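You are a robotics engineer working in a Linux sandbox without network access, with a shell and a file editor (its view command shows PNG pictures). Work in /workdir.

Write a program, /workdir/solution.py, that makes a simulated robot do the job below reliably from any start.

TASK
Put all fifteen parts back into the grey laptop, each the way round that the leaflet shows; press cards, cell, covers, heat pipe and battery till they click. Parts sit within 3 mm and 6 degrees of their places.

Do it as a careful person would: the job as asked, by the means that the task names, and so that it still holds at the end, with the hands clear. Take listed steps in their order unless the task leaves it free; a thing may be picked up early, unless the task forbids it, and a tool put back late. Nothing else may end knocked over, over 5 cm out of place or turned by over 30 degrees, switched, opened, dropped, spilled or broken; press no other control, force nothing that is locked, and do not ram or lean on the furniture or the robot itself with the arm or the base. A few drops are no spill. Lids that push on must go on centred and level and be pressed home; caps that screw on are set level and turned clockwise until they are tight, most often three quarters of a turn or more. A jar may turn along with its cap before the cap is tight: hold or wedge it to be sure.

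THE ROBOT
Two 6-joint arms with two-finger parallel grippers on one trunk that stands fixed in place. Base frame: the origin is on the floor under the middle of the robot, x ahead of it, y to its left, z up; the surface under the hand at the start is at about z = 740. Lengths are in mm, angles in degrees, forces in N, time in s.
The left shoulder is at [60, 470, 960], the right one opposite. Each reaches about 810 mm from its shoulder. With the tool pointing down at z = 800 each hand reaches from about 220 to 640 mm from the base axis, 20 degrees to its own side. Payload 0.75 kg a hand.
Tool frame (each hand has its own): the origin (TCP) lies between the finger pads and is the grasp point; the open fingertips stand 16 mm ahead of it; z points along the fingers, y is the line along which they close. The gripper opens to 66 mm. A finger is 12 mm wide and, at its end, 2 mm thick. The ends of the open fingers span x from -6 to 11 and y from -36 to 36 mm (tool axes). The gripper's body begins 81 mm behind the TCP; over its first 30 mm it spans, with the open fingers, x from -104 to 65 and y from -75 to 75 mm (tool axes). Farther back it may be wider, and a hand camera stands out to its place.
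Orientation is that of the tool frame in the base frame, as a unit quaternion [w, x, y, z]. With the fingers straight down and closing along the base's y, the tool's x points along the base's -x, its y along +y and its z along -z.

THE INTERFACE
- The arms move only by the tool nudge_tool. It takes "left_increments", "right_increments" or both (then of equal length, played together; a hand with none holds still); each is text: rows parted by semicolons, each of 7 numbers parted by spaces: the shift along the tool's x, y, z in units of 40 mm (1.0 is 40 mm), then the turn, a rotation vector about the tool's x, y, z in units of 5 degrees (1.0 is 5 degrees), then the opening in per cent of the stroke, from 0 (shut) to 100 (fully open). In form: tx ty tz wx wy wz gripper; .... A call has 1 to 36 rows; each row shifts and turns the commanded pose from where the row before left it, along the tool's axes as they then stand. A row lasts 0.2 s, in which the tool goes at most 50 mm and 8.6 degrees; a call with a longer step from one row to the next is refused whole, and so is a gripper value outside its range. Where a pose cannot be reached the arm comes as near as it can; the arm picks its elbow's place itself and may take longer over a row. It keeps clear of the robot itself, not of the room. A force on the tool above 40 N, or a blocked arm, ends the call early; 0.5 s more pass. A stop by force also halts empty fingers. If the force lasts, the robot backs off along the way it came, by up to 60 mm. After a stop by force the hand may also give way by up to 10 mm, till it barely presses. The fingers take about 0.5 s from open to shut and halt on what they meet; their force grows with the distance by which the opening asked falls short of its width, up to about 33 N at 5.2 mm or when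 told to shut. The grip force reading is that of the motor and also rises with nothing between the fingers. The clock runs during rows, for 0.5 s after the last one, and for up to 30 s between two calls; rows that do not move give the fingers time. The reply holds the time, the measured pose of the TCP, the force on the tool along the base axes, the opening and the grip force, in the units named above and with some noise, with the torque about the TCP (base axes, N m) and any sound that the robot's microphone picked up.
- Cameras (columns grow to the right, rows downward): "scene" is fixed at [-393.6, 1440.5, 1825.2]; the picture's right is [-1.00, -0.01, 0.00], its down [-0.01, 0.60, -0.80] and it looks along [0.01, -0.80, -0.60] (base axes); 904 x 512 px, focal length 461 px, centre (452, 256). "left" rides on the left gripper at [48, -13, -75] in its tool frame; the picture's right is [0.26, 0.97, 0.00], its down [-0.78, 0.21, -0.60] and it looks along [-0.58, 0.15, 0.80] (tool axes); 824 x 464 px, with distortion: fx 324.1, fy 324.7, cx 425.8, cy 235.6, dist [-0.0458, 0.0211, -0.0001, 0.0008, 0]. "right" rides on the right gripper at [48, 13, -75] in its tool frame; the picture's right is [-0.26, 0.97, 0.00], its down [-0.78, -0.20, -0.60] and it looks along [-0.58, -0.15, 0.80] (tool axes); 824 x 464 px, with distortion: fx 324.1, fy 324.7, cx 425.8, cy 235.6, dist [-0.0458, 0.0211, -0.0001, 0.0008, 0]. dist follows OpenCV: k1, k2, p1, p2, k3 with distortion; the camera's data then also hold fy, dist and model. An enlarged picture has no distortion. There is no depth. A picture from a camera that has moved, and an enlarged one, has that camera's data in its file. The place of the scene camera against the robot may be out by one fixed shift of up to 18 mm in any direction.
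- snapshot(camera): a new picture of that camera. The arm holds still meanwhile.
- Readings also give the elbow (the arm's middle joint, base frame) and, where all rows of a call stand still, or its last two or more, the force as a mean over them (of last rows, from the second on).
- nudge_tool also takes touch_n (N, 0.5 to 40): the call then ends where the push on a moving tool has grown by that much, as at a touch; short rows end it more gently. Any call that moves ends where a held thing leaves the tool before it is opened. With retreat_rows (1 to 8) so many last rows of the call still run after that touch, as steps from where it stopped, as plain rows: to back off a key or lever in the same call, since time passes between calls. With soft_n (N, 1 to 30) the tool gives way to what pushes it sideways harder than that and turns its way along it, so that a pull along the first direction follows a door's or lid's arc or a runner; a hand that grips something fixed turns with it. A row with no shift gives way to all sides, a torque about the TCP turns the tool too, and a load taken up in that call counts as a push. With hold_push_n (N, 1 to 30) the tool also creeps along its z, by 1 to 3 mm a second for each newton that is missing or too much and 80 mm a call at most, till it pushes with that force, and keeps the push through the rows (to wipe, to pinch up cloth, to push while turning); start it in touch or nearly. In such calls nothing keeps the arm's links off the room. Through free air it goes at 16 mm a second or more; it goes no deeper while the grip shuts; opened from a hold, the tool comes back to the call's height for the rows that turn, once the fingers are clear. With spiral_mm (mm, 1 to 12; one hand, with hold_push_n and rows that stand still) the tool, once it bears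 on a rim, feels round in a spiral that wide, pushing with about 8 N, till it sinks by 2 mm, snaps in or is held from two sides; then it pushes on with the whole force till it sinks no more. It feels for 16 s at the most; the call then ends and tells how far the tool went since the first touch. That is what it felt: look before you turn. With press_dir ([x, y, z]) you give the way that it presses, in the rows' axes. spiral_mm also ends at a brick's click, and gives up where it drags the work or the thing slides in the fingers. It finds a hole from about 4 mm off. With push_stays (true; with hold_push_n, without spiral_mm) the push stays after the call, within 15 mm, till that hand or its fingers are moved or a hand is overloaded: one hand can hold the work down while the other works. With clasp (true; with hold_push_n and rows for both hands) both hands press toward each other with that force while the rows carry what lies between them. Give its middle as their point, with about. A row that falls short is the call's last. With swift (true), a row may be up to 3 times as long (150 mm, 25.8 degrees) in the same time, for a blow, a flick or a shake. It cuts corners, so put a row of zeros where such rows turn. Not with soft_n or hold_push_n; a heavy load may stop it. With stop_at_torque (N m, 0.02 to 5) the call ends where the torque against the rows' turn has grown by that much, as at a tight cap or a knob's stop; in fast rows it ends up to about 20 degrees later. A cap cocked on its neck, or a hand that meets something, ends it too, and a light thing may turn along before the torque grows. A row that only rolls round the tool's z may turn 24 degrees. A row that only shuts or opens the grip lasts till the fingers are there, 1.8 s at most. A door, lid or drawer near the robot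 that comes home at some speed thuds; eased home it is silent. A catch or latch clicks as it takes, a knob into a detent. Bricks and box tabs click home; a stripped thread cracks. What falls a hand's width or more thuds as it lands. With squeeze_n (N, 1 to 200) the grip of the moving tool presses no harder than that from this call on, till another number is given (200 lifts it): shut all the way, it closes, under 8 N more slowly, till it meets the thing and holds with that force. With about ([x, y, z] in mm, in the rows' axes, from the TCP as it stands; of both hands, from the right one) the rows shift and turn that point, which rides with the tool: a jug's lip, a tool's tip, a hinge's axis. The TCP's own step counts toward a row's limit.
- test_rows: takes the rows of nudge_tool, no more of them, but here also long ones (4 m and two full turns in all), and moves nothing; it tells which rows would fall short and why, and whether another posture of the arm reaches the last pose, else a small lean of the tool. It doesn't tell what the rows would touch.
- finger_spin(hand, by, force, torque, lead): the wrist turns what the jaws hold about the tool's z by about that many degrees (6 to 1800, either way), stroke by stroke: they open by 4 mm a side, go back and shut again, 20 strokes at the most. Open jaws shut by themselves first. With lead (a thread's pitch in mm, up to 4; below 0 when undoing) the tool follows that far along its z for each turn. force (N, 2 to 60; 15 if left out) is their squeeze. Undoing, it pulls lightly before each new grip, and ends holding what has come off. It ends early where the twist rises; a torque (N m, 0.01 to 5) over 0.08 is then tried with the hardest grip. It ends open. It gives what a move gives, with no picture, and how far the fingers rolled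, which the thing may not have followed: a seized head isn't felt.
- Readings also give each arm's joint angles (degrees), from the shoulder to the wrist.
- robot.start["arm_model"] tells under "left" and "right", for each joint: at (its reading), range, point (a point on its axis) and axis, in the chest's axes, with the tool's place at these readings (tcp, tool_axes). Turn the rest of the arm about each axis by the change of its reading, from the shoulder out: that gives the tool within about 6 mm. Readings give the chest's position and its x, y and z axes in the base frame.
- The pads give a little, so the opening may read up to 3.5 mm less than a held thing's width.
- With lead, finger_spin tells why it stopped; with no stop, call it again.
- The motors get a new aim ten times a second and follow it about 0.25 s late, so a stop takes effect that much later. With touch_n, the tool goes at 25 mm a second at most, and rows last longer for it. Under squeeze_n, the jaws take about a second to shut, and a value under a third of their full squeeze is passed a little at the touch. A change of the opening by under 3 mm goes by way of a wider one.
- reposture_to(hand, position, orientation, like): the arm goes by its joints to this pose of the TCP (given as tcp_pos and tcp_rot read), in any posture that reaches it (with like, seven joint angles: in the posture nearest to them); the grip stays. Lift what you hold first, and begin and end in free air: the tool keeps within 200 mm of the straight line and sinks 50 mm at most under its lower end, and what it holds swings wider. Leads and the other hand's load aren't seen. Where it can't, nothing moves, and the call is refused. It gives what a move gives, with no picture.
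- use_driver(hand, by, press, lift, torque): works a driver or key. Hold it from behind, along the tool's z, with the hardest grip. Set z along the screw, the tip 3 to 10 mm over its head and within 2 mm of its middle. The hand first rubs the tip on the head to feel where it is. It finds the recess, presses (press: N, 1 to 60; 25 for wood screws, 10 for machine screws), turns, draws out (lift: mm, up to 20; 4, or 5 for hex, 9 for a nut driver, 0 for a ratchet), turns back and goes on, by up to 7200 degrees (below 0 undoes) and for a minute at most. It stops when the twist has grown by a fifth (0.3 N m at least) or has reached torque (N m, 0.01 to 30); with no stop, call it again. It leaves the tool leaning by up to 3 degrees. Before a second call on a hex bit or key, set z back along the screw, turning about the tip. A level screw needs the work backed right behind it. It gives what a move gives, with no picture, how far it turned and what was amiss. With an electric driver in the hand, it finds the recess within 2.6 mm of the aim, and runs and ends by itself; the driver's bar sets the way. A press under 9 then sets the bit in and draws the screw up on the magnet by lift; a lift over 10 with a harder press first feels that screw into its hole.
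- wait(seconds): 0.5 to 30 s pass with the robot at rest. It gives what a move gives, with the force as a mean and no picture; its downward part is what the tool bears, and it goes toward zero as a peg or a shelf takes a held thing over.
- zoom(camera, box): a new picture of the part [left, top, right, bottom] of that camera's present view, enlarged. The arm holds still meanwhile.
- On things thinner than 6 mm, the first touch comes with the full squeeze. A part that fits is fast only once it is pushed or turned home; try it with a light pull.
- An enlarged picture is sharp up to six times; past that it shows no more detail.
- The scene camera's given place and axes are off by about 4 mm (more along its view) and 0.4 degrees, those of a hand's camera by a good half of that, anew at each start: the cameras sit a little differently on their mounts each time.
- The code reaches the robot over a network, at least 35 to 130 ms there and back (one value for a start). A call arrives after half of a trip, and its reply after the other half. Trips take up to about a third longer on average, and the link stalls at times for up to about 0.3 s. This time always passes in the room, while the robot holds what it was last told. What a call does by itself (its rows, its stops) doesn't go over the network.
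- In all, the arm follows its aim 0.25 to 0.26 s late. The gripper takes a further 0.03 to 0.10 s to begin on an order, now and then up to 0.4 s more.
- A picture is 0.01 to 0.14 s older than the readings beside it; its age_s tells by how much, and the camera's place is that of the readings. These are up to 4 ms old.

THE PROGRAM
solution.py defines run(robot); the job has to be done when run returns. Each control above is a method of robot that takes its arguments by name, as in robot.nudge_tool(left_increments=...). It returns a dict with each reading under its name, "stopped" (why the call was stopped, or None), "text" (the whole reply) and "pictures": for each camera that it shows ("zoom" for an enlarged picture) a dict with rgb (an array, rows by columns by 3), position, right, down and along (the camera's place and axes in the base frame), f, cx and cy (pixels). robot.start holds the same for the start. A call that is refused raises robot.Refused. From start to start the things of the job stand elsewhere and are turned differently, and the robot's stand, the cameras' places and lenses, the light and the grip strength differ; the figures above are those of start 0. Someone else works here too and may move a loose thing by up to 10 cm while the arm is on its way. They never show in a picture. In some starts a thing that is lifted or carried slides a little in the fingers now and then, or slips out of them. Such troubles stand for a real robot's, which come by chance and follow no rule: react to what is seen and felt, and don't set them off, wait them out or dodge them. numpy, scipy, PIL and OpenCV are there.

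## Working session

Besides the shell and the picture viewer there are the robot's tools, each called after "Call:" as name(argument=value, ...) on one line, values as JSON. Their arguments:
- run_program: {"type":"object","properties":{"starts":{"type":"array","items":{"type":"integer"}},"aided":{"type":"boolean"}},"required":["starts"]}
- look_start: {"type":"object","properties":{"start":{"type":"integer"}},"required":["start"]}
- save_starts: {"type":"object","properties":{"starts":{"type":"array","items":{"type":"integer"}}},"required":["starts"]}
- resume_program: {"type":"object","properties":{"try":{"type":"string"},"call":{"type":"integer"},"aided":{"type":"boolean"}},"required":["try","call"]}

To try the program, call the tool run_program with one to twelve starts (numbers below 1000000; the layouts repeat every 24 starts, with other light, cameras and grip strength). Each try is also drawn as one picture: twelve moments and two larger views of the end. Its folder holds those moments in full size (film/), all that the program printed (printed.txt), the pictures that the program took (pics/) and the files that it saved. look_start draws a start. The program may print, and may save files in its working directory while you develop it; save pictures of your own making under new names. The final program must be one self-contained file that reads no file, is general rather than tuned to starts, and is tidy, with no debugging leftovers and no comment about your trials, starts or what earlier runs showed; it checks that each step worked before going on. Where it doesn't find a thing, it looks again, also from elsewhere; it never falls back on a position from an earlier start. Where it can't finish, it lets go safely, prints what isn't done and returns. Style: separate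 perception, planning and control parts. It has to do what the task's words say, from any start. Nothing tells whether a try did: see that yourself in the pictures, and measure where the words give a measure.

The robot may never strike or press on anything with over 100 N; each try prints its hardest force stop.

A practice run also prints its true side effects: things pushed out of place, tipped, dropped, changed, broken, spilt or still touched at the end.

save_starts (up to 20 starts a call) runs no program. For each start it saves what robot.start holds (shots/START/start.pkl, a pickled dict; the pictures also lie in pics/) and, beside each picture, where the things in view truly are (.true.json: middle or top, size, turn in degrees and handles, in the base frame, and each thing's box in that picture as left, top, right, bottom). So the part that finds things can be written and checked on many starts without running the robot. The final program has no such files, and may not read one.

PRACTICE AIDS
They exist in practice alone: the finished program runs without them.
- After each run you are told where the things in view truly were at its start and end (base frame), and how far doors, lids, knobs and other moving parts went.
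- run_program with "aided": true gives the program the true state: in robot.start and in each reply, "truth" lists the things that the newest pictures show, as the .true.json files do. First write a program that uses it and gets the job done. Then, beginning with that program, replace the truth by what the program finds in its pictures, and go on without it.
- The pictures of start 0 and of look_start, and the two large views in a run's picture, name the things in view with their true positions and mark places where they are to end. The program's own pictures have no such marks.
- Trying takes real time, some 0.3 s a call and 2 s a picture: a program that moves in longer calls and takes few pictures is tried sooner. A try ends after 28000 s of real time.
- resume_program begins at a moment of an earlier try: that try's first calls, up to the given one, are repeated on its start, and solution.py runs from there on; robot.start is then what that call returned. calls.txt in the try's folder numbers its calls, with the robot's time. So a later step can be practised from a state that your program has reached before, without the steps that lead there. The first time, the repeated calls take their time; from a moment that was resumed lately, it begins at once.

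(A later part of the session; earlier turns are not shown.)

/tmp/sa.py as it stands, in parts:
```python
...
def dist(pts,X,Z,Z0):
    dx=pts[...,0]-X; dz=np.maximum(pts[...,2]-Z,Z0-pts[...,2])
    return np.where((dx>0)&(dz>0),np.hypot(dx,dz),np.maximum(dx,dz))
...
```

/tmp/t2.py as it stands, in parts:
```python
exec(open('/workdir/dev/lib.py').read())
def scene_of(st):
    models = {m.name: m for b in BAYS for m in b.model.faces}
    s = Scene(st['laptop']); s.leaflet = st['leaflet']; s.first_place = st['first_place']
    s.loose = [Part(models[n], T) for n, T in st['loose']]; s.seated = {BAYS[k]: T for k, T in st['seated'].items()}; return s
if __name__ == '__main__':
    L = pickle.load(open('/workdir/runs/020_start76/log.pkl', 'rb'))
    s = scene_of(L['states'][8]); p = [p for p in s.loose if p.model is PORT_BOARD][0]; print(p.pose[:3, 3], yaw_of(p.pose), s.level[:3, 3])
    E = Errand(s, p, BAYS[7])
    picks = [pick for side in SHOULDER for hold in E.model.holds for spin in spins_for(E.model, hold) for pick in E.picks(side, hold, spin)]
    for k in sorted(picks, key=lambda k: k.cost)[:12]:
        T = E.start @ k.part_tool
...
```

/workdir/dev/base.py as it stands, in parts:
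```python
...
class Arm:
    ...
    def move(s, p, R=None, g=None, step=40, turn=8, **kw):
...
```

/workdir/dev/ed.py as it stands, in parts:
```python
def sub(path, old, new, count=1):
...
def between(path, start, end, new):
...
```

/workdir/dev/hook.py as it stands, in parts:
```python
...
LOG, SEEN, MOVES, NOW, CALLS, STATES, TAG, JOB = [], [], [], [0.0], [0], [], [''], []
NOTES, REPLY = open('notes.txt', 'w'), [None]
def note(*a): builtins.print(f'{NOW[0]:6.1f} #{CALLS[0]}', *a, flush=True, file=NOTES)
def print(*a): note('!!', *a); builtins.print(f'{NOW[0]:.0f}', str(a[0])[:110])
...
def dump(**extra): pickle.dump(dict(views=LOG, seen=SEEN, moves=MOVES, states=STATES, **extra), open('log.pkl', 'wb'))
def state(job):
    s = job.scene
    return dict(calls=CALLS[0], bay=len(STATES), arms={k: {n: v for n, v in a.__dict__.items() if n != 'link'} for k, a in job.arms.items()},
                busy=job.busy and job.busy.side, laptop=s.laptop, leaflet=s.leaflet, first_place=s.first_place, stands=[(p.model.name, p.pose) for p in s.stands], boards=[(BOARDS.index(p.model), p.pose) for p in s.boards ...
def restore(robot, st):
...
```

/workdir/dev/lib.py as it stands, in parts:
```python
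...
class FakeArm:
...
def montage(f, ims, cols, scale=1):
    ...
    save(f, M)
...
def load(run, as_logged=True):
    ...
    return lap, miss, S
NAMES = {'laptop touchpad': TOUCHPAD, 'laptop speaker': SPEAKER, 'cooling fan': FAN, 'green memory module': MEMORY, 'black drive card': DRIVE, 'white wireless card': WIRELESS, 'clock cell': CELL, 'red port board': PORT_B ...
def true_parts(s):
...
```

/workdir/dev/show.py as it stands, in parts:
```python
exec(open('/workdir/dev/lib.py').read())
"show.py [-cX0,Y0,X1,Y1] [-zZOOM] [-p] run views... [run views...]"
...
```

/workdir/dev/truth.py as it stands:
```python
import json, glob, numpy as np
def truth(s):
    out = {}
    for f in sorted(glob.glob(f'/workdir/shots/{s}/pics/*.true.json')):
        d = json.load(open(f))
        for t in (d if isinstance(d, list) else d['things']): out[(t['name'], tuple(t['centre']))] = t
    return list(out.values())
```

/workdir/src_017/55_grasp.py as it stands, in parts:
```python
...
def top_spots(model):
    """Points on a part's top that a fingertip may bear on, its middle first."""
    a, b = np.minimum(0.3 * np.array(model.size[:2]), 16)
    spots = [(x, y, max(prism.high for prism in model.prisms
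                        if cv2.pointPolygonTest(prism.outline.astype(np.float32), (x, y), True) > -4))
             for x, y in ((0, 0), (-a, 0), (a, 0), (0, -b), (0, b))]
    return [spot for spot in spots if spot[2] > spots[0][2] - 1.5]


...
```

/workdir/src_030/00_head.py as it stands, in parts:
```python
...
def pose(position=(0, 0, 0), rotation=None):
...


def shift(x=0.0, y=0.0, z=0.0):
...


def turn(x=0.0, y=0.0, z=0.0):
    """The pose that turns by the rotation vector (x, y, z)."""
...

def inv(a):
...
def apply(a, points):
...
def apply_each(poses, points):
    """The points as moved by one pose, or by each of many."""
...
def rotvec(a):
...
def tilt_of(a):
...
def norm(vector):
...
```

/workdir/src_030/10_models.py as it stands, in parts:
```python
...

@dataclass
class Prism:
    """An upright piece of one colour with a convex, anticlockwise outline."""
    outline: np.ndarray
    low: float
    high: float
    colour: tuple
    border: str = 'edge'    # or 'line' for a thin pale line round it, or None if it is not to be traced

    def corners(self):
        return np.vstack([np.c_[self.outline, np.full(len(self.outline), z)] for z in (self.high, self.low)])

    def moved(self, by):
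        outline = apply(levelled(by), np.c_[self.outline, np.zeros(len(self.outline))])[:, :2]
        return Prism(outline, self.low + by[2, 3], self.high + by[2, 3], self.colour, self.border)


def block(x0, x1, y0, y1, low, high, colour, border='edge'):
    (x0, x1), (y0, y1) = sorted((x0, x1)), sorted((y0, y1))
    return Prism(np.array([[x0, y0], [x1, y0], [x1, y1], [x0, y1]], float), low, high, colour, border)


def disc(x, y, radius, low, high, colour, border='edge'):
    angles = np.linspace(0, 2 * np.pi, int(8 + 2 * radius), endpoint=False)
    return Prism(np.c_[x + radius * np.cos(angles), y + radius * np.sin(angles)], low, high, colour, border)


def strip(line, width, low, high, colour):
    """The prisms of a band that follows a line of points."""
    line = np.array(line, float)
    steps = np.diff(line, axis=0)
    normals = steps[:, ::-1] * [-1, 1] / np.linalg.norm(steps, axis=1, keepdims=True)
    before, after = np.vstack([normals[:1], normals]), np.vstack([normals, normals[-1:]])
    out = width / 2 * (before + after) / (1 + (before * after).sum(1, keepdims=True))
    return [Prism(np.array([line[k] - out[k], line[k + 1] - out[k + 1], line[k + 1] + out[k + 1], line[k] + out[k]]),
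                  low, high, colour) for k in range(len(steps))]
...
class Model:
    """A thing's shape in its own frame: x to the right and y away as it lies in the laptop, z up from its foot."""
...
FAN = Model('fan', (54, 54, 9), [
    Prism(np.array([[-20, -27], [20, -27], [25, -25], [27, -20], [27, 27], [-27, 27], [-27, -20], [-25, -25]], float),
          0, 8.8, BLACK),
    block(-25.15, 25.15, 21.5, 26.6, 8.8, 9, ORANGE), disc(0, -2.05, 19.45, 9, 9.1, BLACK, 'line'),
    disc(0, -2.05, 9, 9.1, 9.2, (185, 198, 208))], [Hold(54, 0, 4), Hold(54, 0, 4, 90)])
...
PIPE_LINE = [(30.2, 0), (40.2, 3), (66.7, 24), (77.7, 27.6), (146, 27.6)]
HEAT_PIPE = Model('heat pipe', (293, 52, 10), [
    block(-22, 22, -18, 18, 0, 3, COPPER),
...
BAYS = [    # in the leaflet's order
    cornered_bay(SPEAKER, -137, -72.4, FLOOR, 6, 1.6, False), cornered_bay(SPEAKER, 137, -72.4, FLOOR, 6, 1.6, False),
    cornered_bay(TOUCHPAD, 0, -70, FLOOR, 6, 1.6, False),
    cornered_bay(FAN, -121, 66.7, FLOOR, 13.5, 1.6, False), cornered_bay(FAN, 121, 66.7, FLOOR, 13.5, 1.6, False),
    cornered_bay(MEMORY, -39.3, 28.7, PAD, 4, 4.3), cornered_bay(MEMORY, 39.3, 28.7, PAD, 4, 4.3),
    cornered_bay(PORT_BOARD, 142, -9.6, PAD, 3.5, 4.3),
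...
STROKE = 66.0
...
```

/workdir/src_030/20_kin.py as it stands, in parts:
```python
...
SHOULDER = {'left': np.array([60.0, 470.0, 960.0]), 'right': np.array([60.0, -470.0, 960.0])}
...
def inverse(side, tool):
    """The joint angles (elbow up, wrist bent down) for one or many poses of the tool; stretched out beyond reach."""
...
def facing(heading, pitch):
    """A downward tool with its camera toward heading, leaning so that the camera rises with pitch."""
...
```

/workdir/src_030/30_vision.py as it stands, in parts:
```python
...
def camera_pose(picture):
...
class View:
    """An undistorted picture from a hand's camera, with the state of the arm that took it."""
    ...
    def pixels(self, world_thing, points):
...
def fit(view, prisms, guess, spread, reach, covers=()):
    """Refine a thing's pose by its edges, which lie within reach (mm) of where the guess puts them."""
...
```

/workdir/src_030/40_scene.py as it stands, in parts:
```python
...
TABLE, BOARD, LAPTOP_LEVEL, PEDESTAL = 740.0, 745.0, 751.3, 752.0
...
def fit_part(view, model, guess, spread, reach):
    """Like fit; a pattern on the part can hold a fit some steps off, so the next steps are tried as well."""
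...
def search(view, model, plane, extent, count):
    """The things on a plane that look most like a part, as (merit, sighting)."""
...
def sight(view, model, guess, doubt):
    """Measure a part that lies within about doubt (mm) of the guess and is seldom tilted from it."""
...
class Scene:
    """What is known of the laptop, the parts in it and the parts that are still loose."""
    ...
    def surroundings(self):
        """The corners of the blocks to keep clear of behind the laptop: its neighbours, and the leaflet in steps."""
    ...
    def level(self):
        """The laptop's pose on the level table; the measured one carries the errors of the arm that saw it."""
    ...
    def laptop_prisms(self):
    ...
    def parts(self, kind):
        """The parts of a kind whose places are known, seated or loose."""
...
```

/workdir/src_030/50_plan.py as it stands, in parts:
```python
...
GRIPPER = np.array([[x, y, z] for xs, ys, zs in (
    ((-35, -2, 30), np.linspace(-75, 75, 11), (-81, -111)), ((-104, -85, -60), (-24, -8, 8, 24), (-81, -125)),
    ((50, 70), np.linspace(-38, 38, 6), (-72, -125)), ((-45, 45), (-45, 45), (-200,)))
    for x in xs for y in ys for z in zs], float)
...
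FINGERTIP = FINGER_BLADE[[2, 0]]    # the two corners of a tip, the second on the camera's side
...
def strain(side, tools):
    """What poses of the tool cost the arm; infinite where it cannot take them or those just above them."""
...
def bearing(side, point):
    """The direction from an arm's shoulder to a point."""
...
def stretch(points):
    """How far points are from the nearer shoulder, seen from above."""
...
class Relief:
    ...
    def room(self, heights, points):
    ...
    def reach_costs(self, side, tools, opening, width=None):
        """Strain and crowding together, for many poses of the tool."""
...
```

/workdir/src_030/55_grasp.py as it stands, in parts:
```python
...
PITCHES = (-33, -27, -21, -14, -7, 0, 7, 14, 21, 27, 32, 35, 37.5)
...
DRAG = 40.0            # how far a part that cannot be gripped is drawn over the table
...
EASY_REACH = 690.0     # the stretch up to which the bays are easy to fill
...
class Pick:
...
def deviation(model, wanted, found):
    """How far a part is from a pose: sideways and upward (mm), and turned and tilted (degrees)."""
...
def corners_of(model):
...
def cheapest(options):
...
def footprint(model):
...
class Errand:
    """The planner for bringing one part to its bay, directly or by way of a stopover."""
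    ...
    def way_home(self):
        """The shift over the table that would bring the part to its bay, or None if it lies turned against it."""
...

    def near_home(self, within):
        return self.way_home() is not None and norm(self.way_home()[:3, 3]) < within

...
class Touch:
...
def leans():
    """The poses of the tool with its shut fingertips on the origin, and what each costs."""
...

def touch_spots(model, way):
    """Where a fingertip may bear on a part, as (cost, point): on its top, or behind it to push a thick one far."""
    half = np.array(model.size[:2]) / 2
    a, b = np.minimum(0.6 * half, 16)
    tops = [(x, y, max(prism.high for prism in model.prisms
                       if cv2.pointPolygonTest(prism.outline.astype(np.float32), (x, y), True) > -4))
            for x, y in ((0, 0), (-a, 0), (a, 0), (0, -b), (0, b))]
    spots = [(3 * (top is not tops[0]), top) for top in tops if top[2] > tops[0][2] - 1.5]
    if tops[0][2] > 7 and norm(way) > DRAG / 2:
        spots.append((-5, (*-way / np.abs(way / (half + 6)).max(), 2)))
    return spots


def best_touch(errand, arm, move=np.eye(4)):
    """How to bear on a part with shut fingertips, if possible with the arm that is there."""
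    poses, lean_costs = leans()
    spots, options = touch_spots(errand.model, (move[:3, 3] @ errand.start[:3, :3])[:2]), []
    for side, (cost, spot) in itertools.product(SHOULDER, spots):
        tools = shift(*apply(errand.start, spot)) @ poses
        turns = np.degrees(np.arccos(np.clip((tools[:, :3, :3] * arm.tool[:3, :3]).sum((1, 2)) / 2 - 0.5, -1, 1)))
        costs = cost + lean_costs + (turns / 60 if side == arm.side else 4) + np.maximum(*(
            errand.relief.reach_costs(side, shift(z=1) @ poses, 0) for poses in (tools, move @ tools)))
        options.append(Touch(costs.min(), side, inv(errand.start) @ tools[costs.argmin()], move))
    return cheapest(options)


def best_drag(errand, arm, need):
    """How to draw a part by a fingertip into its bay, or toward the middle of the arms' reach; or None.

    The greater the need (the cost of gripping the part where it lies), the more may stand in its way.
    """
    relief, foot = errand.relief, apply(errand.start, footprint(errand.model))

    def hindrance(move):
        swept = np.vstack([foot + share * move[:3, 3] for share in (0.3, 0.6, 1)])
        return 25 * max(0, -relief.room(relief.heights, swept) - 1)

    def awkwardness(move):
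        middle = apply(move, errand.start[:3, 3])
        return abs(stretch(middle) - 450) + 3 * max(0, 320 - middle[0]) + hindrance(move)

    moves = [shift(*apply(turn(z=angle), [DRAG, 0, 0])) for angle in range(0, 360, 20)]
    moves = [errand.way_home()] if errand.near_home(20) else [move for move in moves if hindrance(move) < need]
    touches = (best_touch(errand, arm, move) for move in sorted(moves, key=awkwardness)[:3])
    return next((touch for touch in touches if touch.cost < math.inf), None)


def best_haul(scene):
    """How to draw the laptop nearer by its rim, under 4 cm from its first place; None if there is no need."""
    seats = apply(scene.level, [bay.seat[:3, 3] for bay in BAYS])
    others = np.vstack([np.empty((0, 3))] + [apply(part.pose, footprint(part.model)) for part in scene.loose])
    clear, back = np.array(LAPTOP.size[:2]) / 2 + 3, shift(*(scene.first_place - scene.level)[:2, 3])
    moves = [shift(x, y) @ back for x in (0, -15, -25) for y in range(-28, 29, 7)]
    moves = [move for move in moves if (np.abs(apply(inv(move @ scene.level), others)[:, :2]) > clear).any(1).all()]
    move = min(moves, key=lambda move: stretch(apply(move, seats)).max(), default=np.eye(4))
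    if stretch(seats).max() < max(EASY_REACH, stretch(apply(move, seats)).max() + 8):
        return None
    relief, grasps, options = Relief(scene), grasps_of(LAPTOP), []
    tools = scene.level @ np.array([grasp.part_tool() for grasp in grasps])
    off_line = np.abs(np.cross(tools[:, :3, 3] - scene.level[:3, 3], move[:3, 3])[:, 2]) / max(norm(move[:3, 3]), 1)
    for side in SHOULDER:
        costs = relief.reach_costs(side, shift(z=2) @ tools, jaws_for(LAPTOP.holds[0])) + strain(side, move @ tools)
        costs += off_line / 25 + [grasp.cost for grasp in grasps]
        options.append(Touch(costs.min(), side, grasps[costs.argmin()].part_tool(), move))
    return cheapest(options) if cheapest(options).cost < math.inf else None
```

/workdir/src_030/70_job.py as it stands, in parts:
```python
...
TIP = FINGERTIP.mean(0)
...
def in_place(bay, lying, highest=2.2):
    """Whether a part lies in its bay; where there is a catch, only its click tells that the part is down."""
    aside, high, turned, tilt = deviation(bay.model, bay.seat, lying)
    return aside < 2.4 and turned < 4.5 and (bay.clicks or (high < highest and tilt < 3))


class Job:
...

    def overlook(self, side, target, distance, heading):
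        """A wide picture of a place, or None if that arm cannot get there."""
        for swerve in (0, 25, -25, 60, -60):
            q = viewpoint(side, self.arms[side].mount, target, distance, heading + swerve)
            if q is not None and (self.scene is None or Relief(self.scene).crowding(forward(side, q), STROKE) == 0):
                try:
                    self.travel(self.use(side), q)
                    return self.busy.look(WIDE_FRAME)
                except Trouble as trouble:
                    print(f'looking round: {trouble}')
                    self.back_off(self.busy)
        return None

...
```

```bash
cd /workdir && export OMP_NUM_THREADS=1 && cat > /tmp/u1.py <<'E'
exec(open('/workdir/dev/lib.py').read())
import re
out = []
for d in sorted(glob.glob('/workdir/runs/02[0145678]_start*/log.pkl')):
    run = d.split('/')[-2]; lines = open(d.replace('log.pkl', 'notes.txt')).read().split('\n')
    L = pickle.load(open(d, 'rb')); n = None
    for l in lines:
        if m := re.search(r' sight (\d+) ', l): n = int(m[1])
        if m := re.search(r'LIES (fan|speaker|touchpad) ', l):
            S = {name: T for k, name, T, *_ in L['seen'] if k == n}
            if m[1] not in S or 'laptop' not in S: continue
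            lying = inv(S['laptop']) @ S[m[1]]
            k = min((k for k, b in enumerate(BAYS) if b.model.name == m[1]), key=lambda k: deviation(BAYS[k].model, BAYS[k].seat, lying)[0])
            if deviation(BAYS[k].model, BAYS[k].seat, lying)[0] < 6: out.append((run, n, k, lying, S, L['views'][n]))
pickle.dump(out, open('/tmp/insp.pkl', 'wb'))
for name in ('fan', 'speaker', 'touchpad'):
  for by in ('seat', 'overlook'):
    rows = [(r, n, k, (inv(BAYS[k].seat) @ T)[:3, 3], deviation(BAYS[k].model, BAYS[k].seat, T)) for r, n, k, T, S, v in out if BAYS[k].model.name == name and v['by'] == by]
    D = np.array([r[4] for r in rows]); print(name, by, len(D)); print(np.percentile(D, [1, 10, 50, 90, 97, 99], axis=0).T)
    for r in rows:
        if r[4][0] > 1.3: print('   ', r[0], r[1], r[2], r[3], np.array(r[4]))
E
python /tmp/u1.py
```

```text
fan seat 0Traceback (most recent call last):
  File "/tmp/u1.py", line 19, in <module>
    D = np.array([r[4] for r in rows]); print(name, by, len(D)); print(np.percentile(D, [1, 10, 50, 90, 97, 99], axis=0).T)
                                                                       ~~~~~~~~~~~~~^^^^^^^^^^^^^^^^^^^^^^^^^^^^^^^^^^^^
    return _quantile_unchecked(
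        a, q, axis, out, overwrite_input, method, keepdims, weights)
    return _ureduce(a,
                    func=_quantile_ureduce_func,
    ...<5 lines>...
                    overwrite_input=overwrite_input,
                    method=method)
    r = func(a, **kwargs)
    result = _quantile(arr,
                       quantiles=q,
    ...<2 lines>...
                       out=out,
                       weights=wgt)
    slices_having_nans = np.isnan(arr[-1, ...])
                                  ~~~^^^^^^^^^
IndexError: index -1 is out of bounds for axis 0 with size 0
```

```bash
cd /workdir && export OMP_NUM_THREADS=1 && cat > /tmp/u2.py <<'E'
exec(open('/workdir/dev/lib.py').read())
out = pickle.load(open('/tmp/insp.pkl', 'rb')); print(len(out), {str(v['by']) for *_, v in out})
for name in ('fan', 'speaker', 'touchpad'):
  for wide in (False, True):
    rows = [(r, n, k, (inv(BAYS[k].seat) @ T)[:3, 3], deviation(BAYS[k].model, BAYS[k].seat, T)) for r, n, k, T, S, v in out if BAYS[k].model.name == name and (v['lens'][0, 0] > 450) == wide]
    D = np.array([r[4] for r in rows]); print(name, 'recheck' if wide else 'seat', len(D)); print(*np.percentile(D, [1, 10, 50, 90, 97], axis=0).T)
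    for r in rows:
        if r[4][0] > 1.3: print('   ', r[0], r[1], r[2], r[3], np.array(r[4]))
E
python /tmp/u2.py
```

```text
804 {'overlook/<genexpr>', 'seat/fetch'}
fan seat 166
[0.05 0.18 0.37 0.75 1.55] [-1.42 -0.03  0.6   1.12  2.13] [0.   0.02 0.15 0.42 0.7 ] [0.04 0.2  0.5  0.97 2.06]
    021_start90 45 3 [-3.18 -0.29  2.47] [3.19 2.47 2.11 4.01]
    021_start90 63 4 [ 0.12 -4.89  2.21] [4.89 2.21 1.33 2.66]
    021_start93 57 4 [ 2.61 -1.43  2.54] [2.98 2.54 4.58 2.19]
    024_start96 48 3 [-0.26 -1.52  0.41] [1.54 0.41 0.59 0.32]
    025_start106 55 4 [0.54 1.89 2.38] [1.97 2.38 3.9  4.93]
    025_start114 58 4 [-0.52 -1.65 -1.5 ] [ 1.73 -1.5   0.4   3.23]
fan recheck 164
[0.07 0.18 0.4  0.71 0.99] [-1.43  0.42  1.46  2.26  2.48] [0.01 0.02 0.13 0.39 0.57] [0.05 0.21 0.61 1.01 1.4 ]
    026_start68 251 4 [-1.46  0.19  0.23] [1.48 0.23 0.27 1.67]
speaker seat 160
[0.05 0.19 0.41 0.68 0.87] [-1.19 -0.68 -0.35  0.14  0.38] [0.   0.04 0.14 0.34 0.51] [0.03 0.17 0.45 0.87 1.09]
    025_start115 30 1 [ 3.26 -0.17  1.36] [ 3.26  1.36  0.1  12.4 ]
speaker recheck 159
[0.05 0.13 0.49 0.92 1.23] [-2.54 -1.49  0.36  1.32  1.76] [0.   0.03 0.19 0.49 0.63] [0.07 0.23 0.59 1.58 1.93]
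    020_start95 168 1 [ 1.3   0.25 -1.97] [ 1.33 -1.97  0.28  1.54]
    027_start71 185 1 [ 1.31  0.17 -1.67] [ 1.32 -1.67  0.18  1.68]
    028_start48 214 1 [ 1.1   0.8  -1.38] [ 1.35 -1.38  0.77  0.72]
touchpad seat 78
[0.03 0.18 0.36 0.64 0.83] [-0.2  -0.05  0.17  0.56  1.  ] [0.   0.02 0.17 0.36 0.44] [0.4  0.67 0.91 1.06 1.21]
touchpad recheck 77
[0.08 0.14 0.36 0.63 0.83] [-0.22  0.1   0.51  1.67  2.01] [0.01 0.02 0.13 0.3  0.37] [0.53 1.02 1.54 1.87 1.97]
```

```bash
cd /workdir && export OMP_NUM_THREADS=1 && cat > dev/pic.py <<'E'
exec(open('/workdir/dev/lib.py').read())
def pic_view(run, n, side, gap):
    f = glob.glob(f'/workdir/runs/{run}/pics/{n:03d}_zoom.json')[0]; c = json.load(open(f)); c['rgb'] = cv2.imread(f[:-4] + 'png')[..., ::-1]
    a = FakeArm(side); q = inverse(side, camera_pose(c) @ inv(a.mount)); return View(c, a, q, gap)
E
cat > /tmp/u3.py <<'E'
exec(open('/workdir/dev/pic.py').read())
ims = []
for n, gap, seated in ((214, 59, range(4)), (521, 66, [0,1,2,3,5,6,7,8,9,10,11,12]), (349, 27, [0,1,2,3,5,6,7])):
    v = pic_view('030_start139', n, 'right', gap); s = Scene(shift(495, 30, LAPTOP_LEVEL) @ turn(z=-90)); s.seated = {BAYS[k]: BAYS[k].seat for k in seated}
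    seen = sight(v, FAN, s.laptop @ BAYS[4].seat, 6); lap = seen.pose @ inv(BAYS[4].seat)
    for reach in (9, 6, 3): L = fit(v, s.laptop_prisms(), lap, (6, 6, 6, 3, 3, 3), reach, [(FAN, seen.pose)]); lap = L.pose
    for name, sn in (('sight', sight(v, FAN, lap @ BAYS[4].seat, 2.5)), ('free', fit_part(v, FAN, seen.pose, (2, 2, 3, 5, 5, 3), 5))):
        e = inv(lap @ BAYS[4].seat) @ sn.pose; print(n, name, round(L.support, 2), round(sn.support, 3), e[:3, 3], rotvec(e))
    p = v.pixels(seen.pose, np.zeros(3)).astype(int); im = (255 * (v.image / 255) ** 0.6)
    ims.append(cv2.warpAffine(im, np.array([[2., 0, 210 - 2 * p[0]], [0, 2, 210 - 2 * p[1]]]), (420, 420), flags=cv2.INTER_CUBIC))
montage('/tmp/a.png', ims, 3)
E
python /tmp/u3.py
```

```text
214 sight 0.73 0.955 [-0.42  2.16  1.54] [ 1.83  0.77 -0.35]
214 free 0.73 0.957 [-0.46  2.28  1.57] [ 2.88  1.26 -0.37]
521 sight 0.25 0.28 [ 3.44 -5.01  1.16] [-0.08  0.13  1.77]
521 free 0.25 0.258 [ 3.85 -2.26 -0.14] [-12.08  -0.33  -1.73]
349 sight 0.7 0.954 [-0.05  1.22 -3.8 ] [ 1.32  0.3  -0.94]
349 free 0.7 0.96 [-0.04  1.33 -4.01] [ 1.72  0.39 -0.92]
```

View /tmp/a.png

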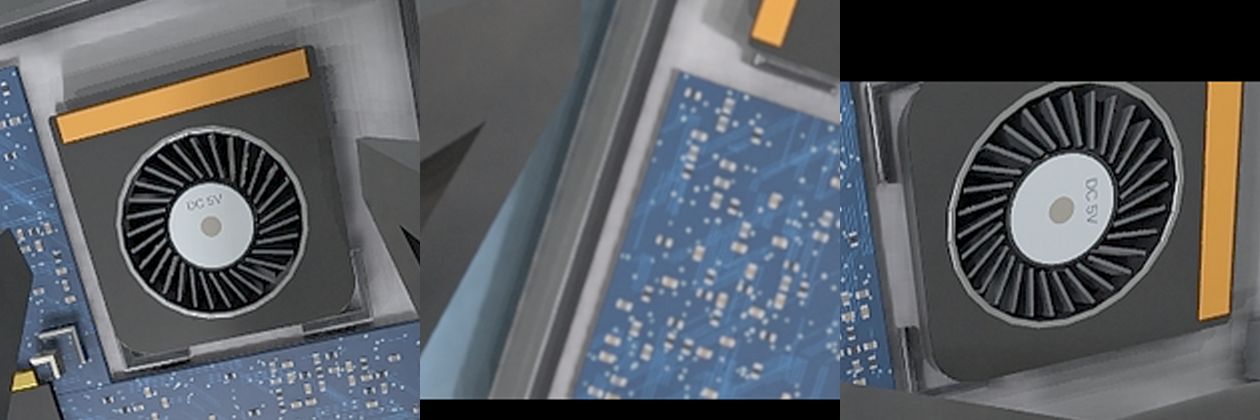

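```bash
cd /workdir && export OMP_NUM_THREADS=1 && grep -n "def restore" -A12 dev/hook.py | cut -c1-250; grep -n "^def scene_of\|^def " dev/pl.py; cat > /tmp/u4.py <<'E'
__name__ = 'x'; exec(open('/tmp/t2.py').read())
L = pickle.load(open('/workdir/runs/025_start108/log.pkl', 'rb')); s = scene_of(L['states'][3])
print(s.level[:3, 3], s.leaflet[:3, 3], [(p.model.name, p.pose[:2, 3].round()) for p in s.loose if p.model is FAN])
fan = max((p for p in s.loose if p.model is FAN), key=lambda p: p.pose[1, 3]); fan.pose = shift(806, 371, 740) @ turn(z=-100)
E = Errand(s, fan, BAYS[3]); poses, lc = leans(); angles = list(itertools.product(range(0, 360, 15), (-45, -39) + PITCHES, (0, -15, 15, -28, 28, -40, 40)))
for spot in ((0, -16, 9), (0, -20, 9), (0, -23, 9), (-20, -20, 9), (20, -20, 9), (-21, -21, 9)):
    P = apply(E.start, spot); tools = shift(z=1) @ shift(*P) @ poses; st = strain('left', tools); c = E.relief.reach_costs('left', tools, 0)
    print(spot, P, stretch(P).round(), (st < 1e9).sum(), (c < 1e9).sum(), [(angles[k], c[k].round(1)) for k in np.argsort(c + lc)[:3] if c[k] < 1e9])
E
python /tmp/u4.py
```

```text
125:def restore(robot, st):
126-    job = Job.__new__(Job); job.arms = {}; job.link = Link(robot); CALLS[0] = st['calls']; models = {m.name: m for b in BAYS for m in b.model.faces}; JOB[:] = [job]
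127-    for k, d in st['arms'].items():
128-        a = job.arms[k] = Arm.__new__(Arm); a.link = job.link; a.__dict__.update(d)
129-    job.begun = {BAYS[k] for k in st['seated']}; job.busy = job.arms.get(st['busy']); s = job.scene = Scene(st['laptop']); s.leaflet = st['leaflet'] if 'leaflet' in st else pose(st['surroundings'][2][[4, 5]].mean(0) + [6, 0, 0], s.level[:3, :3]);
130-    s.boards = [Part(BOARDS[n], T) for n, T in st.get('boards', [])]; s.stands = [Part(models[n], T) for n, T in st.get('stands', [])]; s.loose = [Part(models[n], T) for n, T in st['loose']]; s.seated = {BAYS[k]: T for k, T in st['seated'].items(
131-    return job
132-_run = run
133-def run(robot):
134-    t = time.process_time()
135-    try: _run(robot)
136-    except Exception: traceback.print_exc(file=sys.stdout)
137-    note('cpu', round(time.process_time() - t), 'views', len(LOG)); dump()
7:def pitch_of(T): return np.degrees(np.arcsin(T[2,0]))
9:def scene_for(s):
12:def plan(sc, p, b):
28:def work(s):
[491.67  78.71 751.3 ] [717.73 109.04 737.49] [('fan', array([ 497., -410.])), ('fan', array([711., 381.]))]
(0, -16, 9) [790.24 373.78 749.  ] 737.0 0 0 []
(0, -20, 9) [786.3  374.47 749.  ] 733.0 0 0 []
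(0, -23, 9) [783.35 374.99 749.  ] 730.0 6 0 []
(-20, -20, 9) [789.78 394.17 749.  ] 734.0 0 0 []
(20, -20, 9) [782.83 354.78 749.  ] 732.0 0 0 []
(-21, -21, 9) [788.97 395.33 749.  ] 733.0 0 0 []
```

```bash
cd /workdir && grep -l "out of reach" runs/0[123]*/printed.txt | tr '\n' ' '; echo; grep -H "not fitted" runs/0{17,18,19,20,21,24,25}*/printed.txt | cut -c1-140; python - <<'E'
import pickle, glob
s = pickle.load(open(glob.glob('/workdir/shots/*/start.pkl')[0], 'rb'))
m = s['arm_model']['left']; print([j['range'] for j in (m['joints'] if isinstance(m, dict) and 'joints' in m else [v for v in m.values() if isinstance(v, dict)])])
E
grep -H "no longer where" runs/0{17,18,19,20,21,24,25,26,27,28}*/notes.txt | grep "fan:\|speaker:" | cut -d/ -f2 | uniq | while read r; do echo -n "$r: "; grep -m1 "discover.*speaker" runs/$r/notes.txt | grep -o "('\(fan\|speaker\)', [-0-9]*, [-0-9]*" | tr -d "('" | tr '\n' ';'; echo -n " -> "; grep -A400 -m1 "\(fan\|speaker\) is no longer" runs/$r/notes.txt | grep -m1 -o "\[('\(fan\|speaker\)', [-0-9]*, [-0-9]*" | tr -d "[('" | tr '\n' ' '; echo; done > /tmp/moves.txt; python - <<'E'
import re, math
for l in open('/tmp/moves.txt'):
    run, rest = l.split(': ', 1); a, b = rest.split('->'); m = re.findall(r'(\w+), (-?\d+), (-?\d+)', b)
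    if not m: continue
    k, x, y = m[0][0], int(m[0][1]), int(m[0][2]); c = [(int(p), int(q)) for n, p, q in re.findall(r'(\w+), (-?\d+), (-?\d+)', a) if n == k]
    if not c: continue
    p = min(c, key=lambda p: math.hypot(p[0] - x, p[1] - y)); st = lambda x, y: round(math.hypot(x - 60, abs(y) - 470))
    print(run[4:].replace('start',''), k[:3], st(*p), st(x, y), round(math.hypot(p[0] - x, p[1] - y)), end=' | ')
E
```

```text
runs/013_start1/printed.txt runs/014_start13/printed.txt runs/014_start14/printed.txt runs/014_start18/printed.txt runs/014_start2/printed.txt runs/014_start22/printed.txt runs/014_start23/printed.txt runs/014_start4/printed.txt runs/014_start5/printed.txt runs/016_start4/printed.txt runs/017_start28/printed.txt runs/017_start47/printed.txt runs/020_start76/printed.txt runs/020_start77/printed.txt runs/026_start49/printed.txt runs/026_start52/printed.txt runs/026_start61/printed.txt runs/026_start63/printed.txt runs/030_start132/printed.txt 
runs/017_start28/printed.txt:2008 not fitted: touchpad, memory module, clock cell, drive card, shield, heat spreader, heat pipe, battery
runs/017_start47/printed.txt:1129 not fitted: speaker, heat pipe
runs/019_start64/printed.txt:1535 not fitted: touchpad, heat pipe, battery
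runs/020_start77/printed.txt:1378 not fitted: speaker
runs/021_start94/printed.txt:1157 not fitted: battery
runs/024_start142/printed.txt:1103 not fitted: battery
runs/025_start110/printed.txt:1155 not fitted: heat pipe
runs/025_start111/printed.txt:1332 not fitted: memory module, shield
[]
```

```bash
cd /workdir && export OMP_NUM_THREADS=1 && python - <<'E'
import pickle, glob, re, math
s = pickle.load(open(glob.glob('/workdir/shots/*/start.pkl')[0], 'rb'))
print(re.findall(r"'range': \[[^\]]*\]", str(s['arm_model']['left'])))
st = lambda x, y: round(math.hypot(x - 60, abs(y) - 470))
for f in sorted(glob.glob('/workdir/runs/0[12]*/notes.txt')):
    if f.split('/')[-2] < '017': continue
    t = open(f).read(); m = re.search(r'(fan|speaker): the \w+ is no longer', t)
    if not m: continue
    pat = r"\('%s', (-?\d+), (-?\d+)" % m[1]
    a = [tuple(map(int, p)) for p in re.findall(pat, t[:m.start()])]; b = [tuple(map(int, p)) for p in re.findall(pat, t[m.start():])]
    if a and b:
        p = min(a, key=lambda p: math.dist(p, b[0])); print(f.split('/')[-2].replace('start', ''), m[1][:3], st(*p), st(*b[0]), round(math.dist(p, b[0])), end=' | ')
E
```

```text
["'range': [[-175.0, 175.0]"]
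017_38 fan 641 721 85 | 017_40 fan 596 621 60 | 017_46 fan 632 601 53 | 017_47 spe 712 779 75 | 018_71 fan 712 684 73 | 019_57 spe 652 705 76 | 019_66 fan 701 669 63 | 020_77 spe 712 788 79 | 021_94 fan 633 652 80 | 024_96 spe 625 666 66 | 025_111 spe 632 652 50 | 028_61 fan 628 561 67 | 028_67 spe 615 676 82 | 028_69 spe 527 479 84 | 
```

```bash
cd /workdir && export OMP_NUM_THREADS=1 && python - <<'E'
exec(open('/workdir/dev/ed.py').read())
sub('src/55_grasp.py', "(-45, -39) + PITCHES, (0, -15, 15, -28, 28, -40, 40)))", "(-51, -45, -39) + PITCHES, (0, -15, 15, -28, 28, -40, 40)))")
between('src/55_grasp.py', 'def touch_spots(model, way):', 'def best_touch(', '''def touch_spots(model, way):
    """Where a fingertip may bear on a part, as (cost, point): on its top, or behind it to push a thick one far."""
    def top(x, y):
        return x, y, max((prism.high for prism in model.prisms
                          if cv2.pointPolygonTest(prism.outline.astype(np.float32), (x, y), True) > -4), default=0)

    half, height = np.array(model.size[:2]) / 2, top(0, 0)[2]
    a, b = np.minimum(0.6 * half, 16)
    spots = [(0, top(0, 0))] + [(3, top(x, y)) for x, y in ((-a, 0), (a, 0), (0, -b), (0, b))]
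    spots = [(cost, point) for cost, point in spots if point[2] > height - 1.5]
    if height > 7 and norm(way) > DRAG / 2:
        behind, brink = -way / np.abs(way / (half + 6)).max(), top(*way / np.abs(way / (half - 4)).max())
        spots += [(-5, (*behind, 2))] + [(9, brink)] * (brink[2] > 7)
    return spots


''')
sub('src/70_job.py', "    return aside < 2.4 and turned < 4.5 and (bay.clicks or (high < highest and tilt < 3))\n",
    "    return turned < 4.5 and (aside < 2.4 if bay.clicks else aside < 1.6 and high < highest and tilt < 3)\n")
E
grep -n "def best_touch" -B6 src/55_grasp.py
cat > /tmp/u5.py <<'E'
__name__ = 'x'; exec(open('/tmp/t2.py').read())
L = pickle.load(open('/workdir/runs/025_start108/log.pkl', 'rb')); s = scene_of(L['states'][3])
fan = max((p for p in s.loose if p.model is FAN), key=lambda p: p.pose[1, 3])
arm = FakeArm('left'); arm.tool = shift(700, 380, 800) @ facing(180, -30)
for x in (780, 790, 795, 800, 803, 806, 809, 812):
    fan.pose = shift(x, 371, 740) @ turn(z=-100); E = Errand(s, fan, BAYS[3]); t = best_drag(E, arm, math.inf)
    print(x, t and (round(t.cost, 1), apply(t.part_tool, FINGERTIP[1]), t.move[:2, 3], inverse('left', E.start @ t.part_tool), apply(E.start @ t.part_tool, GRIPPER)[:, 2].min().round(1)))
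E
python /tmp/u5.py; python - <<'E'
import pickle, glob
s = pickle.load(open(glob.glob('/workdir/shots/*/start.pkl')[0], 'rb')); print(str(s['arm_model']['left'])[:420])
E
```

```text
302-    if height > 7 and norm(way) > DRAG / 2:
303-        behind, brink = -way / np.abs(way / (half + 6)).max(), top(*way / np.abs(way / (half - 4)).max())
304-        spots += [(-5, (*behind, 2))] + [(9, brink)] * (brink[2] > 7)
305-    return spots
306-
307-
308:def best_touch(errand, arm, move=np.eye(4)):
780 (np.float64(11.9), array([  6.05, -10.93,  13.64]), array([-37.59, -13.68]), array([  7.14,  66.02,  45.19,   4.04,  30.78, 131.23]), np.float64(767.9))
790 (np.float64(15.7), array([  6.16, -13.13,  11.52]), array([-37.59, -13.68]), array([  9.12,  66.93,  45.27, -12.06,  26.61, 128.01]), np.float64(765.5))
795 (np.float64(20.6), array([  6.9 , -20.68,  11.22]), array([-37.59, -13.68]), array([   7.53,   66.1 ,   47.04,   10.  ,   25.38, -125.01]), np.float64(765.2))
800 None
803 None
806 None
809 None
812 None
{'at': [22.79, 5.2, 0.0, 80.0, 0.05, 95.49, 22.66], 'range': [[-175.0, 175.0], [-104.0, 70.0], [0.0, 0.0], [2.0, 178.0], [-175.0, 175.0], [-105.0, 126.0], [-175.0, 175.0]], 'point': [[60.0, 470.0, -48.1], [60.0, 470.0, 0.0], [60.0, 470.0, 0.0], [139.7, 436.5, 293.4], [323.5, 359.3, 310.1], [415.4, 320.7, 318.5], [414.2, 321.1, 213.7]], 'axis': [[0.0, 0.0, -1.0], [0.3873, 0.9219, 0.0], [0.0, 0.0, 0.0], [0.3873, 0.9219
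```

```bash
cd /workdir && export OMP_NUM_THREADS=1 && cat > /tmp/u6.py <<'E'
__name__ = 'x'; exec(open('/tmp/t2.py').read())
for lean in (45, 48, 51, 54, 57):
    row = []
    for spin in (0, 30, 60, 90, 120, 135):
        T = turn(y=-lean) @ facing(180 + spin, 0); c = apply(T, FINGERTIP); T = shift(*-c[c[:, 2].argmin()]) @ T
        rs = np.arange(700, 760, 1.); ok = strain('left', np.array([shift(60 + r, 470, 750) @ T for r in rs])) < 1e9
        row.append(f'{spin}: {rs[ok].max() if ok.any() else 0:.0f} body {750 + apply(T, GRIPPER)[:, 2].min():.0f}')
    print(lean, *row, sep=' | ')
E
python /tmp/u6.py
```

```text
45 | 0: 722 body 769 | 30: 723 body 761 | 60: 724 body 765 | 90: 726 body 765 | 120: 726 body 760 | 135: 726 body 754
48 | 0: 727 body 763 | 30: 727 body 755 | 60: 729 body 758 | 90: 730 body 759 | 120: 730 body 753 | 135: 730 body 748
51 | 0: 0 body 757 | 30: 0 body 749 | 60: 0 body 752 | 90: 0 body 752 | 120: 0 body 747 | 135: 0 body 741
54 | 0: 0 body 752 | 30: 0 body 743 | 60: 0 body 745 | 90: 0 body 746 | 120: 0 body 740 | 135: 0 body 734
57 | 0: 0 body 746 | 30: 0 body 737 | 60: 0 body 739 | 90: 0 body 739 | 120: 0 body 734 | 135: 0 body 727
```

```bash
cd /workdir && export OMP_NUM_THREADS=1 && for r in 017_start47 020_start77; do grep -A60 -m1 "speaker is no longer" runs/$r/notes.txt | grep -m1 "discover.*('speaker'" | cut -c1-200; done; cat > /tmp/u7.py <<'E'
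exec(open('/workdir/dev/lib.py').read())
import re
ims = []
for r in ('017_start47', '020_start77'):
    t = open(f'/workdir/runs/{r}/notes.txt').read(); t = t[t.index('speaker is no longer'):]; n = int(re.search(r"discover \[(\d+)\].*\('speaker'", t)[1])
    V, _, L = load(r); v = V[n]; st = L['states'][0]; s = Scene(st['laptop']); s.leaflet = st.get('leaflet', s.leaflet); s.first_place = st.get('first_place', s.level); print(st.keys())
    im = v.image.astype('u1').copy()
    for c in s.surroundings()[:1]: cv2.polylines(im, [v.pixels(np.eye(4), c[4:] * [1, 1, 0] + [0, 0, 740]).astype(np.int32)], True, (255, 255, 0))
    ims.append(im)
montage('/tmp/a.png', ims, 2, 0.75)
E
python /tmp/u7.py; grep -rh -o '"name": "[a-z ]*\(cup\|holder\|pot\)[a-z ]*"' shots/*/pics/*.true.json | sort | uniq -c
```

```text
 130.4 #51   discover [19] 1 [('speaker', 839, 474, 168)] missing []
 144.2 #56   discover [19] 1 [('speaker', 824, 275, -105)] missing []
dict_keys(['calls', 'bay', 'arms', 'busy', 'laptop', 'surroundings', 'loose', 'seated'])
dict_keys(['calls', 'bay', 'arms', 'busy', 'laptop', 'leaflet', 'first_place', 'loose', 'seated'])
```

View /tmp/a.png

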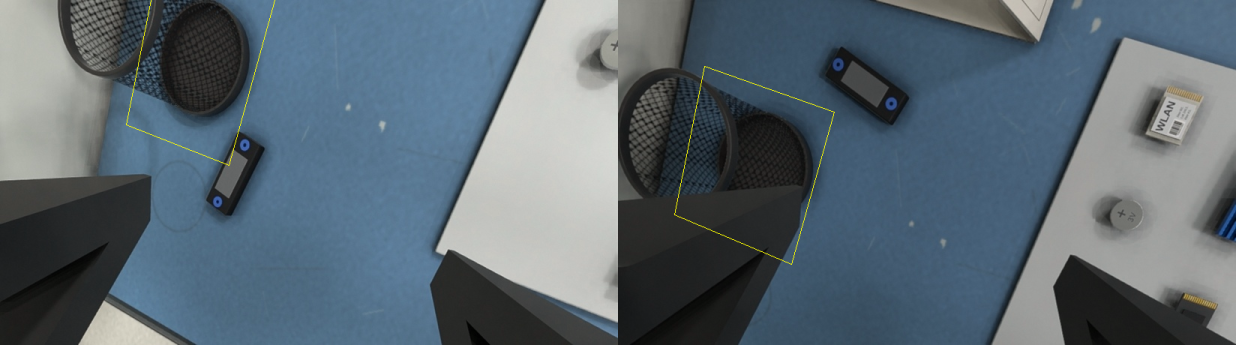

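```bash
cd /workdir && export OMP_NUM_THREADS=1 && cp src_030/55_grasp.py src/55_grasp.py && python - <<'E'
exec(open('/workdir/dev/ed.py').read())
G = 'src/55_grasp.py'
sub(G, '''    def near_home(self, within):
''', '''    def hindrance(self, move):
        """What the things in the way add to the cost of shifting the part over the table."""
        foot = apply(self.start, footprint(self.model))
        swept = np.vstack([foot + share * move[:3, 3] for share in (0.3, 0.6, 1)])
        return 25 * max(0, -self.relief.room(self.relief.heights, swept) - 1)

    def near_home(self, within):
''')
between(G, '''    relief, foot = errand.relief, apply(errand.start, footprint(errand.model))
''', '''    def awkwardness(move):''', '')
sub(G, "320 - middle[0]) + hindrance(move)", "320 - middle[0]) + errand.hindrance(move)")
sub(G, '''    moves = [shift(*apply(turn(z=angle), [DRAG, 0, 0])) for angle in range(0, 360, 20)]
    moves = [errand.way_home()] if errand.near_home(20) else [move for move in moves if hindrance(move) < need]
''', '''    moves = [shift(*apply(turn(z=angle), [DRAG, 0, 0])) for angle in range(0, 360, 20)]
    moves = [errand.way_home()] if errand.near_home(20) else [move for move in moves if errand.hindrance(move) < need]
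''')
sub(G, '''def touch_spots(model, way):
''', '''def behind(model, way, gap):
    """The point near a part's foot, a gap away from it, from which it is pushed that way."""
    return *-way / np.abs(way / (np.array(model.size[:2]) / 2 + gap)).max(), 2


def touch_spots(model, way):
''')
sub(G, '''    half = np.array(model.size[:2]) / 2
    a, b = np.minimum(0.6 * half, 16)
''', '''    a, b = np.minimum(0.3 * np.array(model.size[:2]), 16)
''')
sub(G, "spots.append((-5, (*-way / np.abs(way / (half + 6)).max(), 2)))", "spots.append((-5, behind(model, way, 6)))")
sub(G, '''def best_haul(scene):
''', '''@dataclass
class Rake:
    cost: float
    end: np.ndarray = None      # the end of the pipe that does the work, in the tool's frame
    tools: list = None          # the tool's poses: above the goal, above the start, at the start, at the goal


def best_rake(errand, side, held):
    """How a hand that holds the heat pipe so can draw a far part nearer with the pipe's hanging end."""
    relief, middle, pipe = errand.relief, errand.start[:3, 3], apply(held, corners_of(HEAT_PIPE))
    end, outward, options = max(apply(held, PIPE_ENDS), key=lambda point: point[2]), bearing(side, middle), []
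    hanging = np.array([facing(outward + swing, pitch) @ shift(*-end)
                        for swing in range(-25, 26, 5) for pitch in range(40, 76, 3)])
    for swerve in (0, -15, 15, -30, 30):
        way = apply(turn(z=outward + swerve), [EASY_REACH - 20 - stretch(middle), 0, 0])
        spot = apply(errand.start, behind(errand.model, (way @ errand.start[:3, :3])[:2], 11))
        stages = np.array([shift(*spot + by) @ hanging for by in (way + [0, 0, 30], [0, 0, 20], 0, way)])
        costs = sum(relief.reach_costs(side, tools, STROKE) for tools in stages) / len(stages)
        costs[relief.room(relief.near, apply_each(stages, pipe)).min(0) < 0] = math.inf
        cost = costs.min() + abs(swerve) / 15 + errand.hindrance(shift(*way * 0.8))
        options.append(Rake(cost, end, list(stages[:, costs.argmin()])))
    return cheapest(options)


def best_rake_pick(errand, loan):
    """How to take the heat pipe, for which loan plans, so as to rake in a far part."""
    picks = [pick for side in SHOULDER for hold in HEAT_PIPE.holds for pick in loan.picks(side, hold, 0)
             if tilt_of(pick.part_tool) < 155]
    for pick in picks:
        pick.cost += best_rake(errand, pick.side, inv(pick.part_tool)).cost
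    return cheapest([Pick(math.inf)] + picks)


def best_haul(scene):
''')
sub('src/10_models.py', '''HEAT_PIPE = Model(''', '''PIPE_ENDS = [(-146, 27.6, 6.4), (146, 27.6, 6.4)]
HEAT_PIPE = Model(''')
E
cat > /tmp/u8.py <<'E'
__name__ = 'x'; exec(open('/tmp/t2.py').read())
for run, k, bay, P in (('025_start108', 3, 3, (806, 371, -100)), ('020_start95', 0, 0, (839, 474, 168)), ('020_start77', 0, 0, (824, 275, -105)), ('020_start95', 4, 4, (835, -330, -29))):
    L = pickle.load(open(f'/workdir/runs/{run}/log.pkl', 'rb')); s = scene_of(L['states'][k])
    part = min((p for p in s.loose if p.model is BAYS[bay].model), key=lambda p: norm(p.pose[:2, 3] - P[:2])); part.pose = shift(*P[:2], 740) @ turn(z=P[2])
    pipe = s.parts(HEAT_PIPE)[0]; E = Errand(s, part, BAYS[bay]); loan = Errand(s, pipe, BAYS[13]); t = time.time()
    k = best_rake_pick(E, loan); print(run, stretch(part.pose[:3, 3]).round(), f'{time.time() - t:.1f}s', k.cost, k.side)
    if k.side:
        print('  pick', k.grasp.hold.width, apply(k.part_tool, TIP), round(180 - tilt_of(k.part_tool)), inverse(k.side, loan.start @ k.part_tool), k.grasp.cost)
        r = best_rake(E, k.side, inv(k.part_tool)); print('  cost', r.cost)
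        for T in r.tools: print('   ', apply(T, r.end).round(), apply(T, TIP).round(), inverse(k.side, T).round())
E
python /tmp/u8.py
```

```text
025_start108 753.0 7.3s 4013.054745819493 left
  pick 10 [20.56  0.    5.47] 27 [ 62.99  55.51  62.65 -12.25  86.19 155.67] 5.304153761942358
  cost 4007.7077111318126
    [762. 377. 772.] [731. 364. 937.] [-0. 40. 80. 99. 31. 66.]
    [844. 366. 762.] [813. 353. 927.] [ 1. 59. 43. 72. 31. 99.]
    [844. 366. 742.] [813. 353. 907.] [ 1. 61. 44. 76. 31. 95.]
    [762. 377. 742.] [731. 364. 907.] [ -0.  43.  80. 105.  32.  59.]
020_start95 779.0 4.3s 7.272674943406638 left
  pick 10 [-20.56  -0.     5.47] 27 [ 47.25  38.65  97.96  39.59  28.39 -74.65] 5.304153761942358
  cost 1.9685211814642791
    [759. 452. 772.] [739. 486. 936.] [ -8.  38.  85. 123.  26.  48.]
    [864. 481. 762.] [844. 515. 926.] [ -9.  64.  35.  70.  25. 104.]
    [864. 481. 742.] [844. 515. 906.] [-9. 66. 36. 75. 24. 99.]
    [759. 452. 742.] [739. 486. 906.] [ -8.  41.  85. 128.  28.  41.]
020_start77 788.0 4.1s 6.936751881739399 left
  pick 10 [-20.05  -0.     5.92] 33 [ 47.12  37.17 104.22  60.4   24.77 -95.01] 6.444649629710952
  cost 0.38999792798968946
    [750. 294. 772.] [702. 317. 932.] [  22.   36.   89. -121.   31.  -47.]
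    [865. 265. 762.] [817. 288. 922.] [ 20.  63.  40. -76.  25. -97.]
    [865. 265. 742.] [817. 288. 902.] [ 20.  65.  40. -80.  25. -92.]
    [750. 294. 742.] [702. 317. 902.] [  22.   40.   90. -126.   33.  -41.]
020_start95 788.0 4.2s inf None
```

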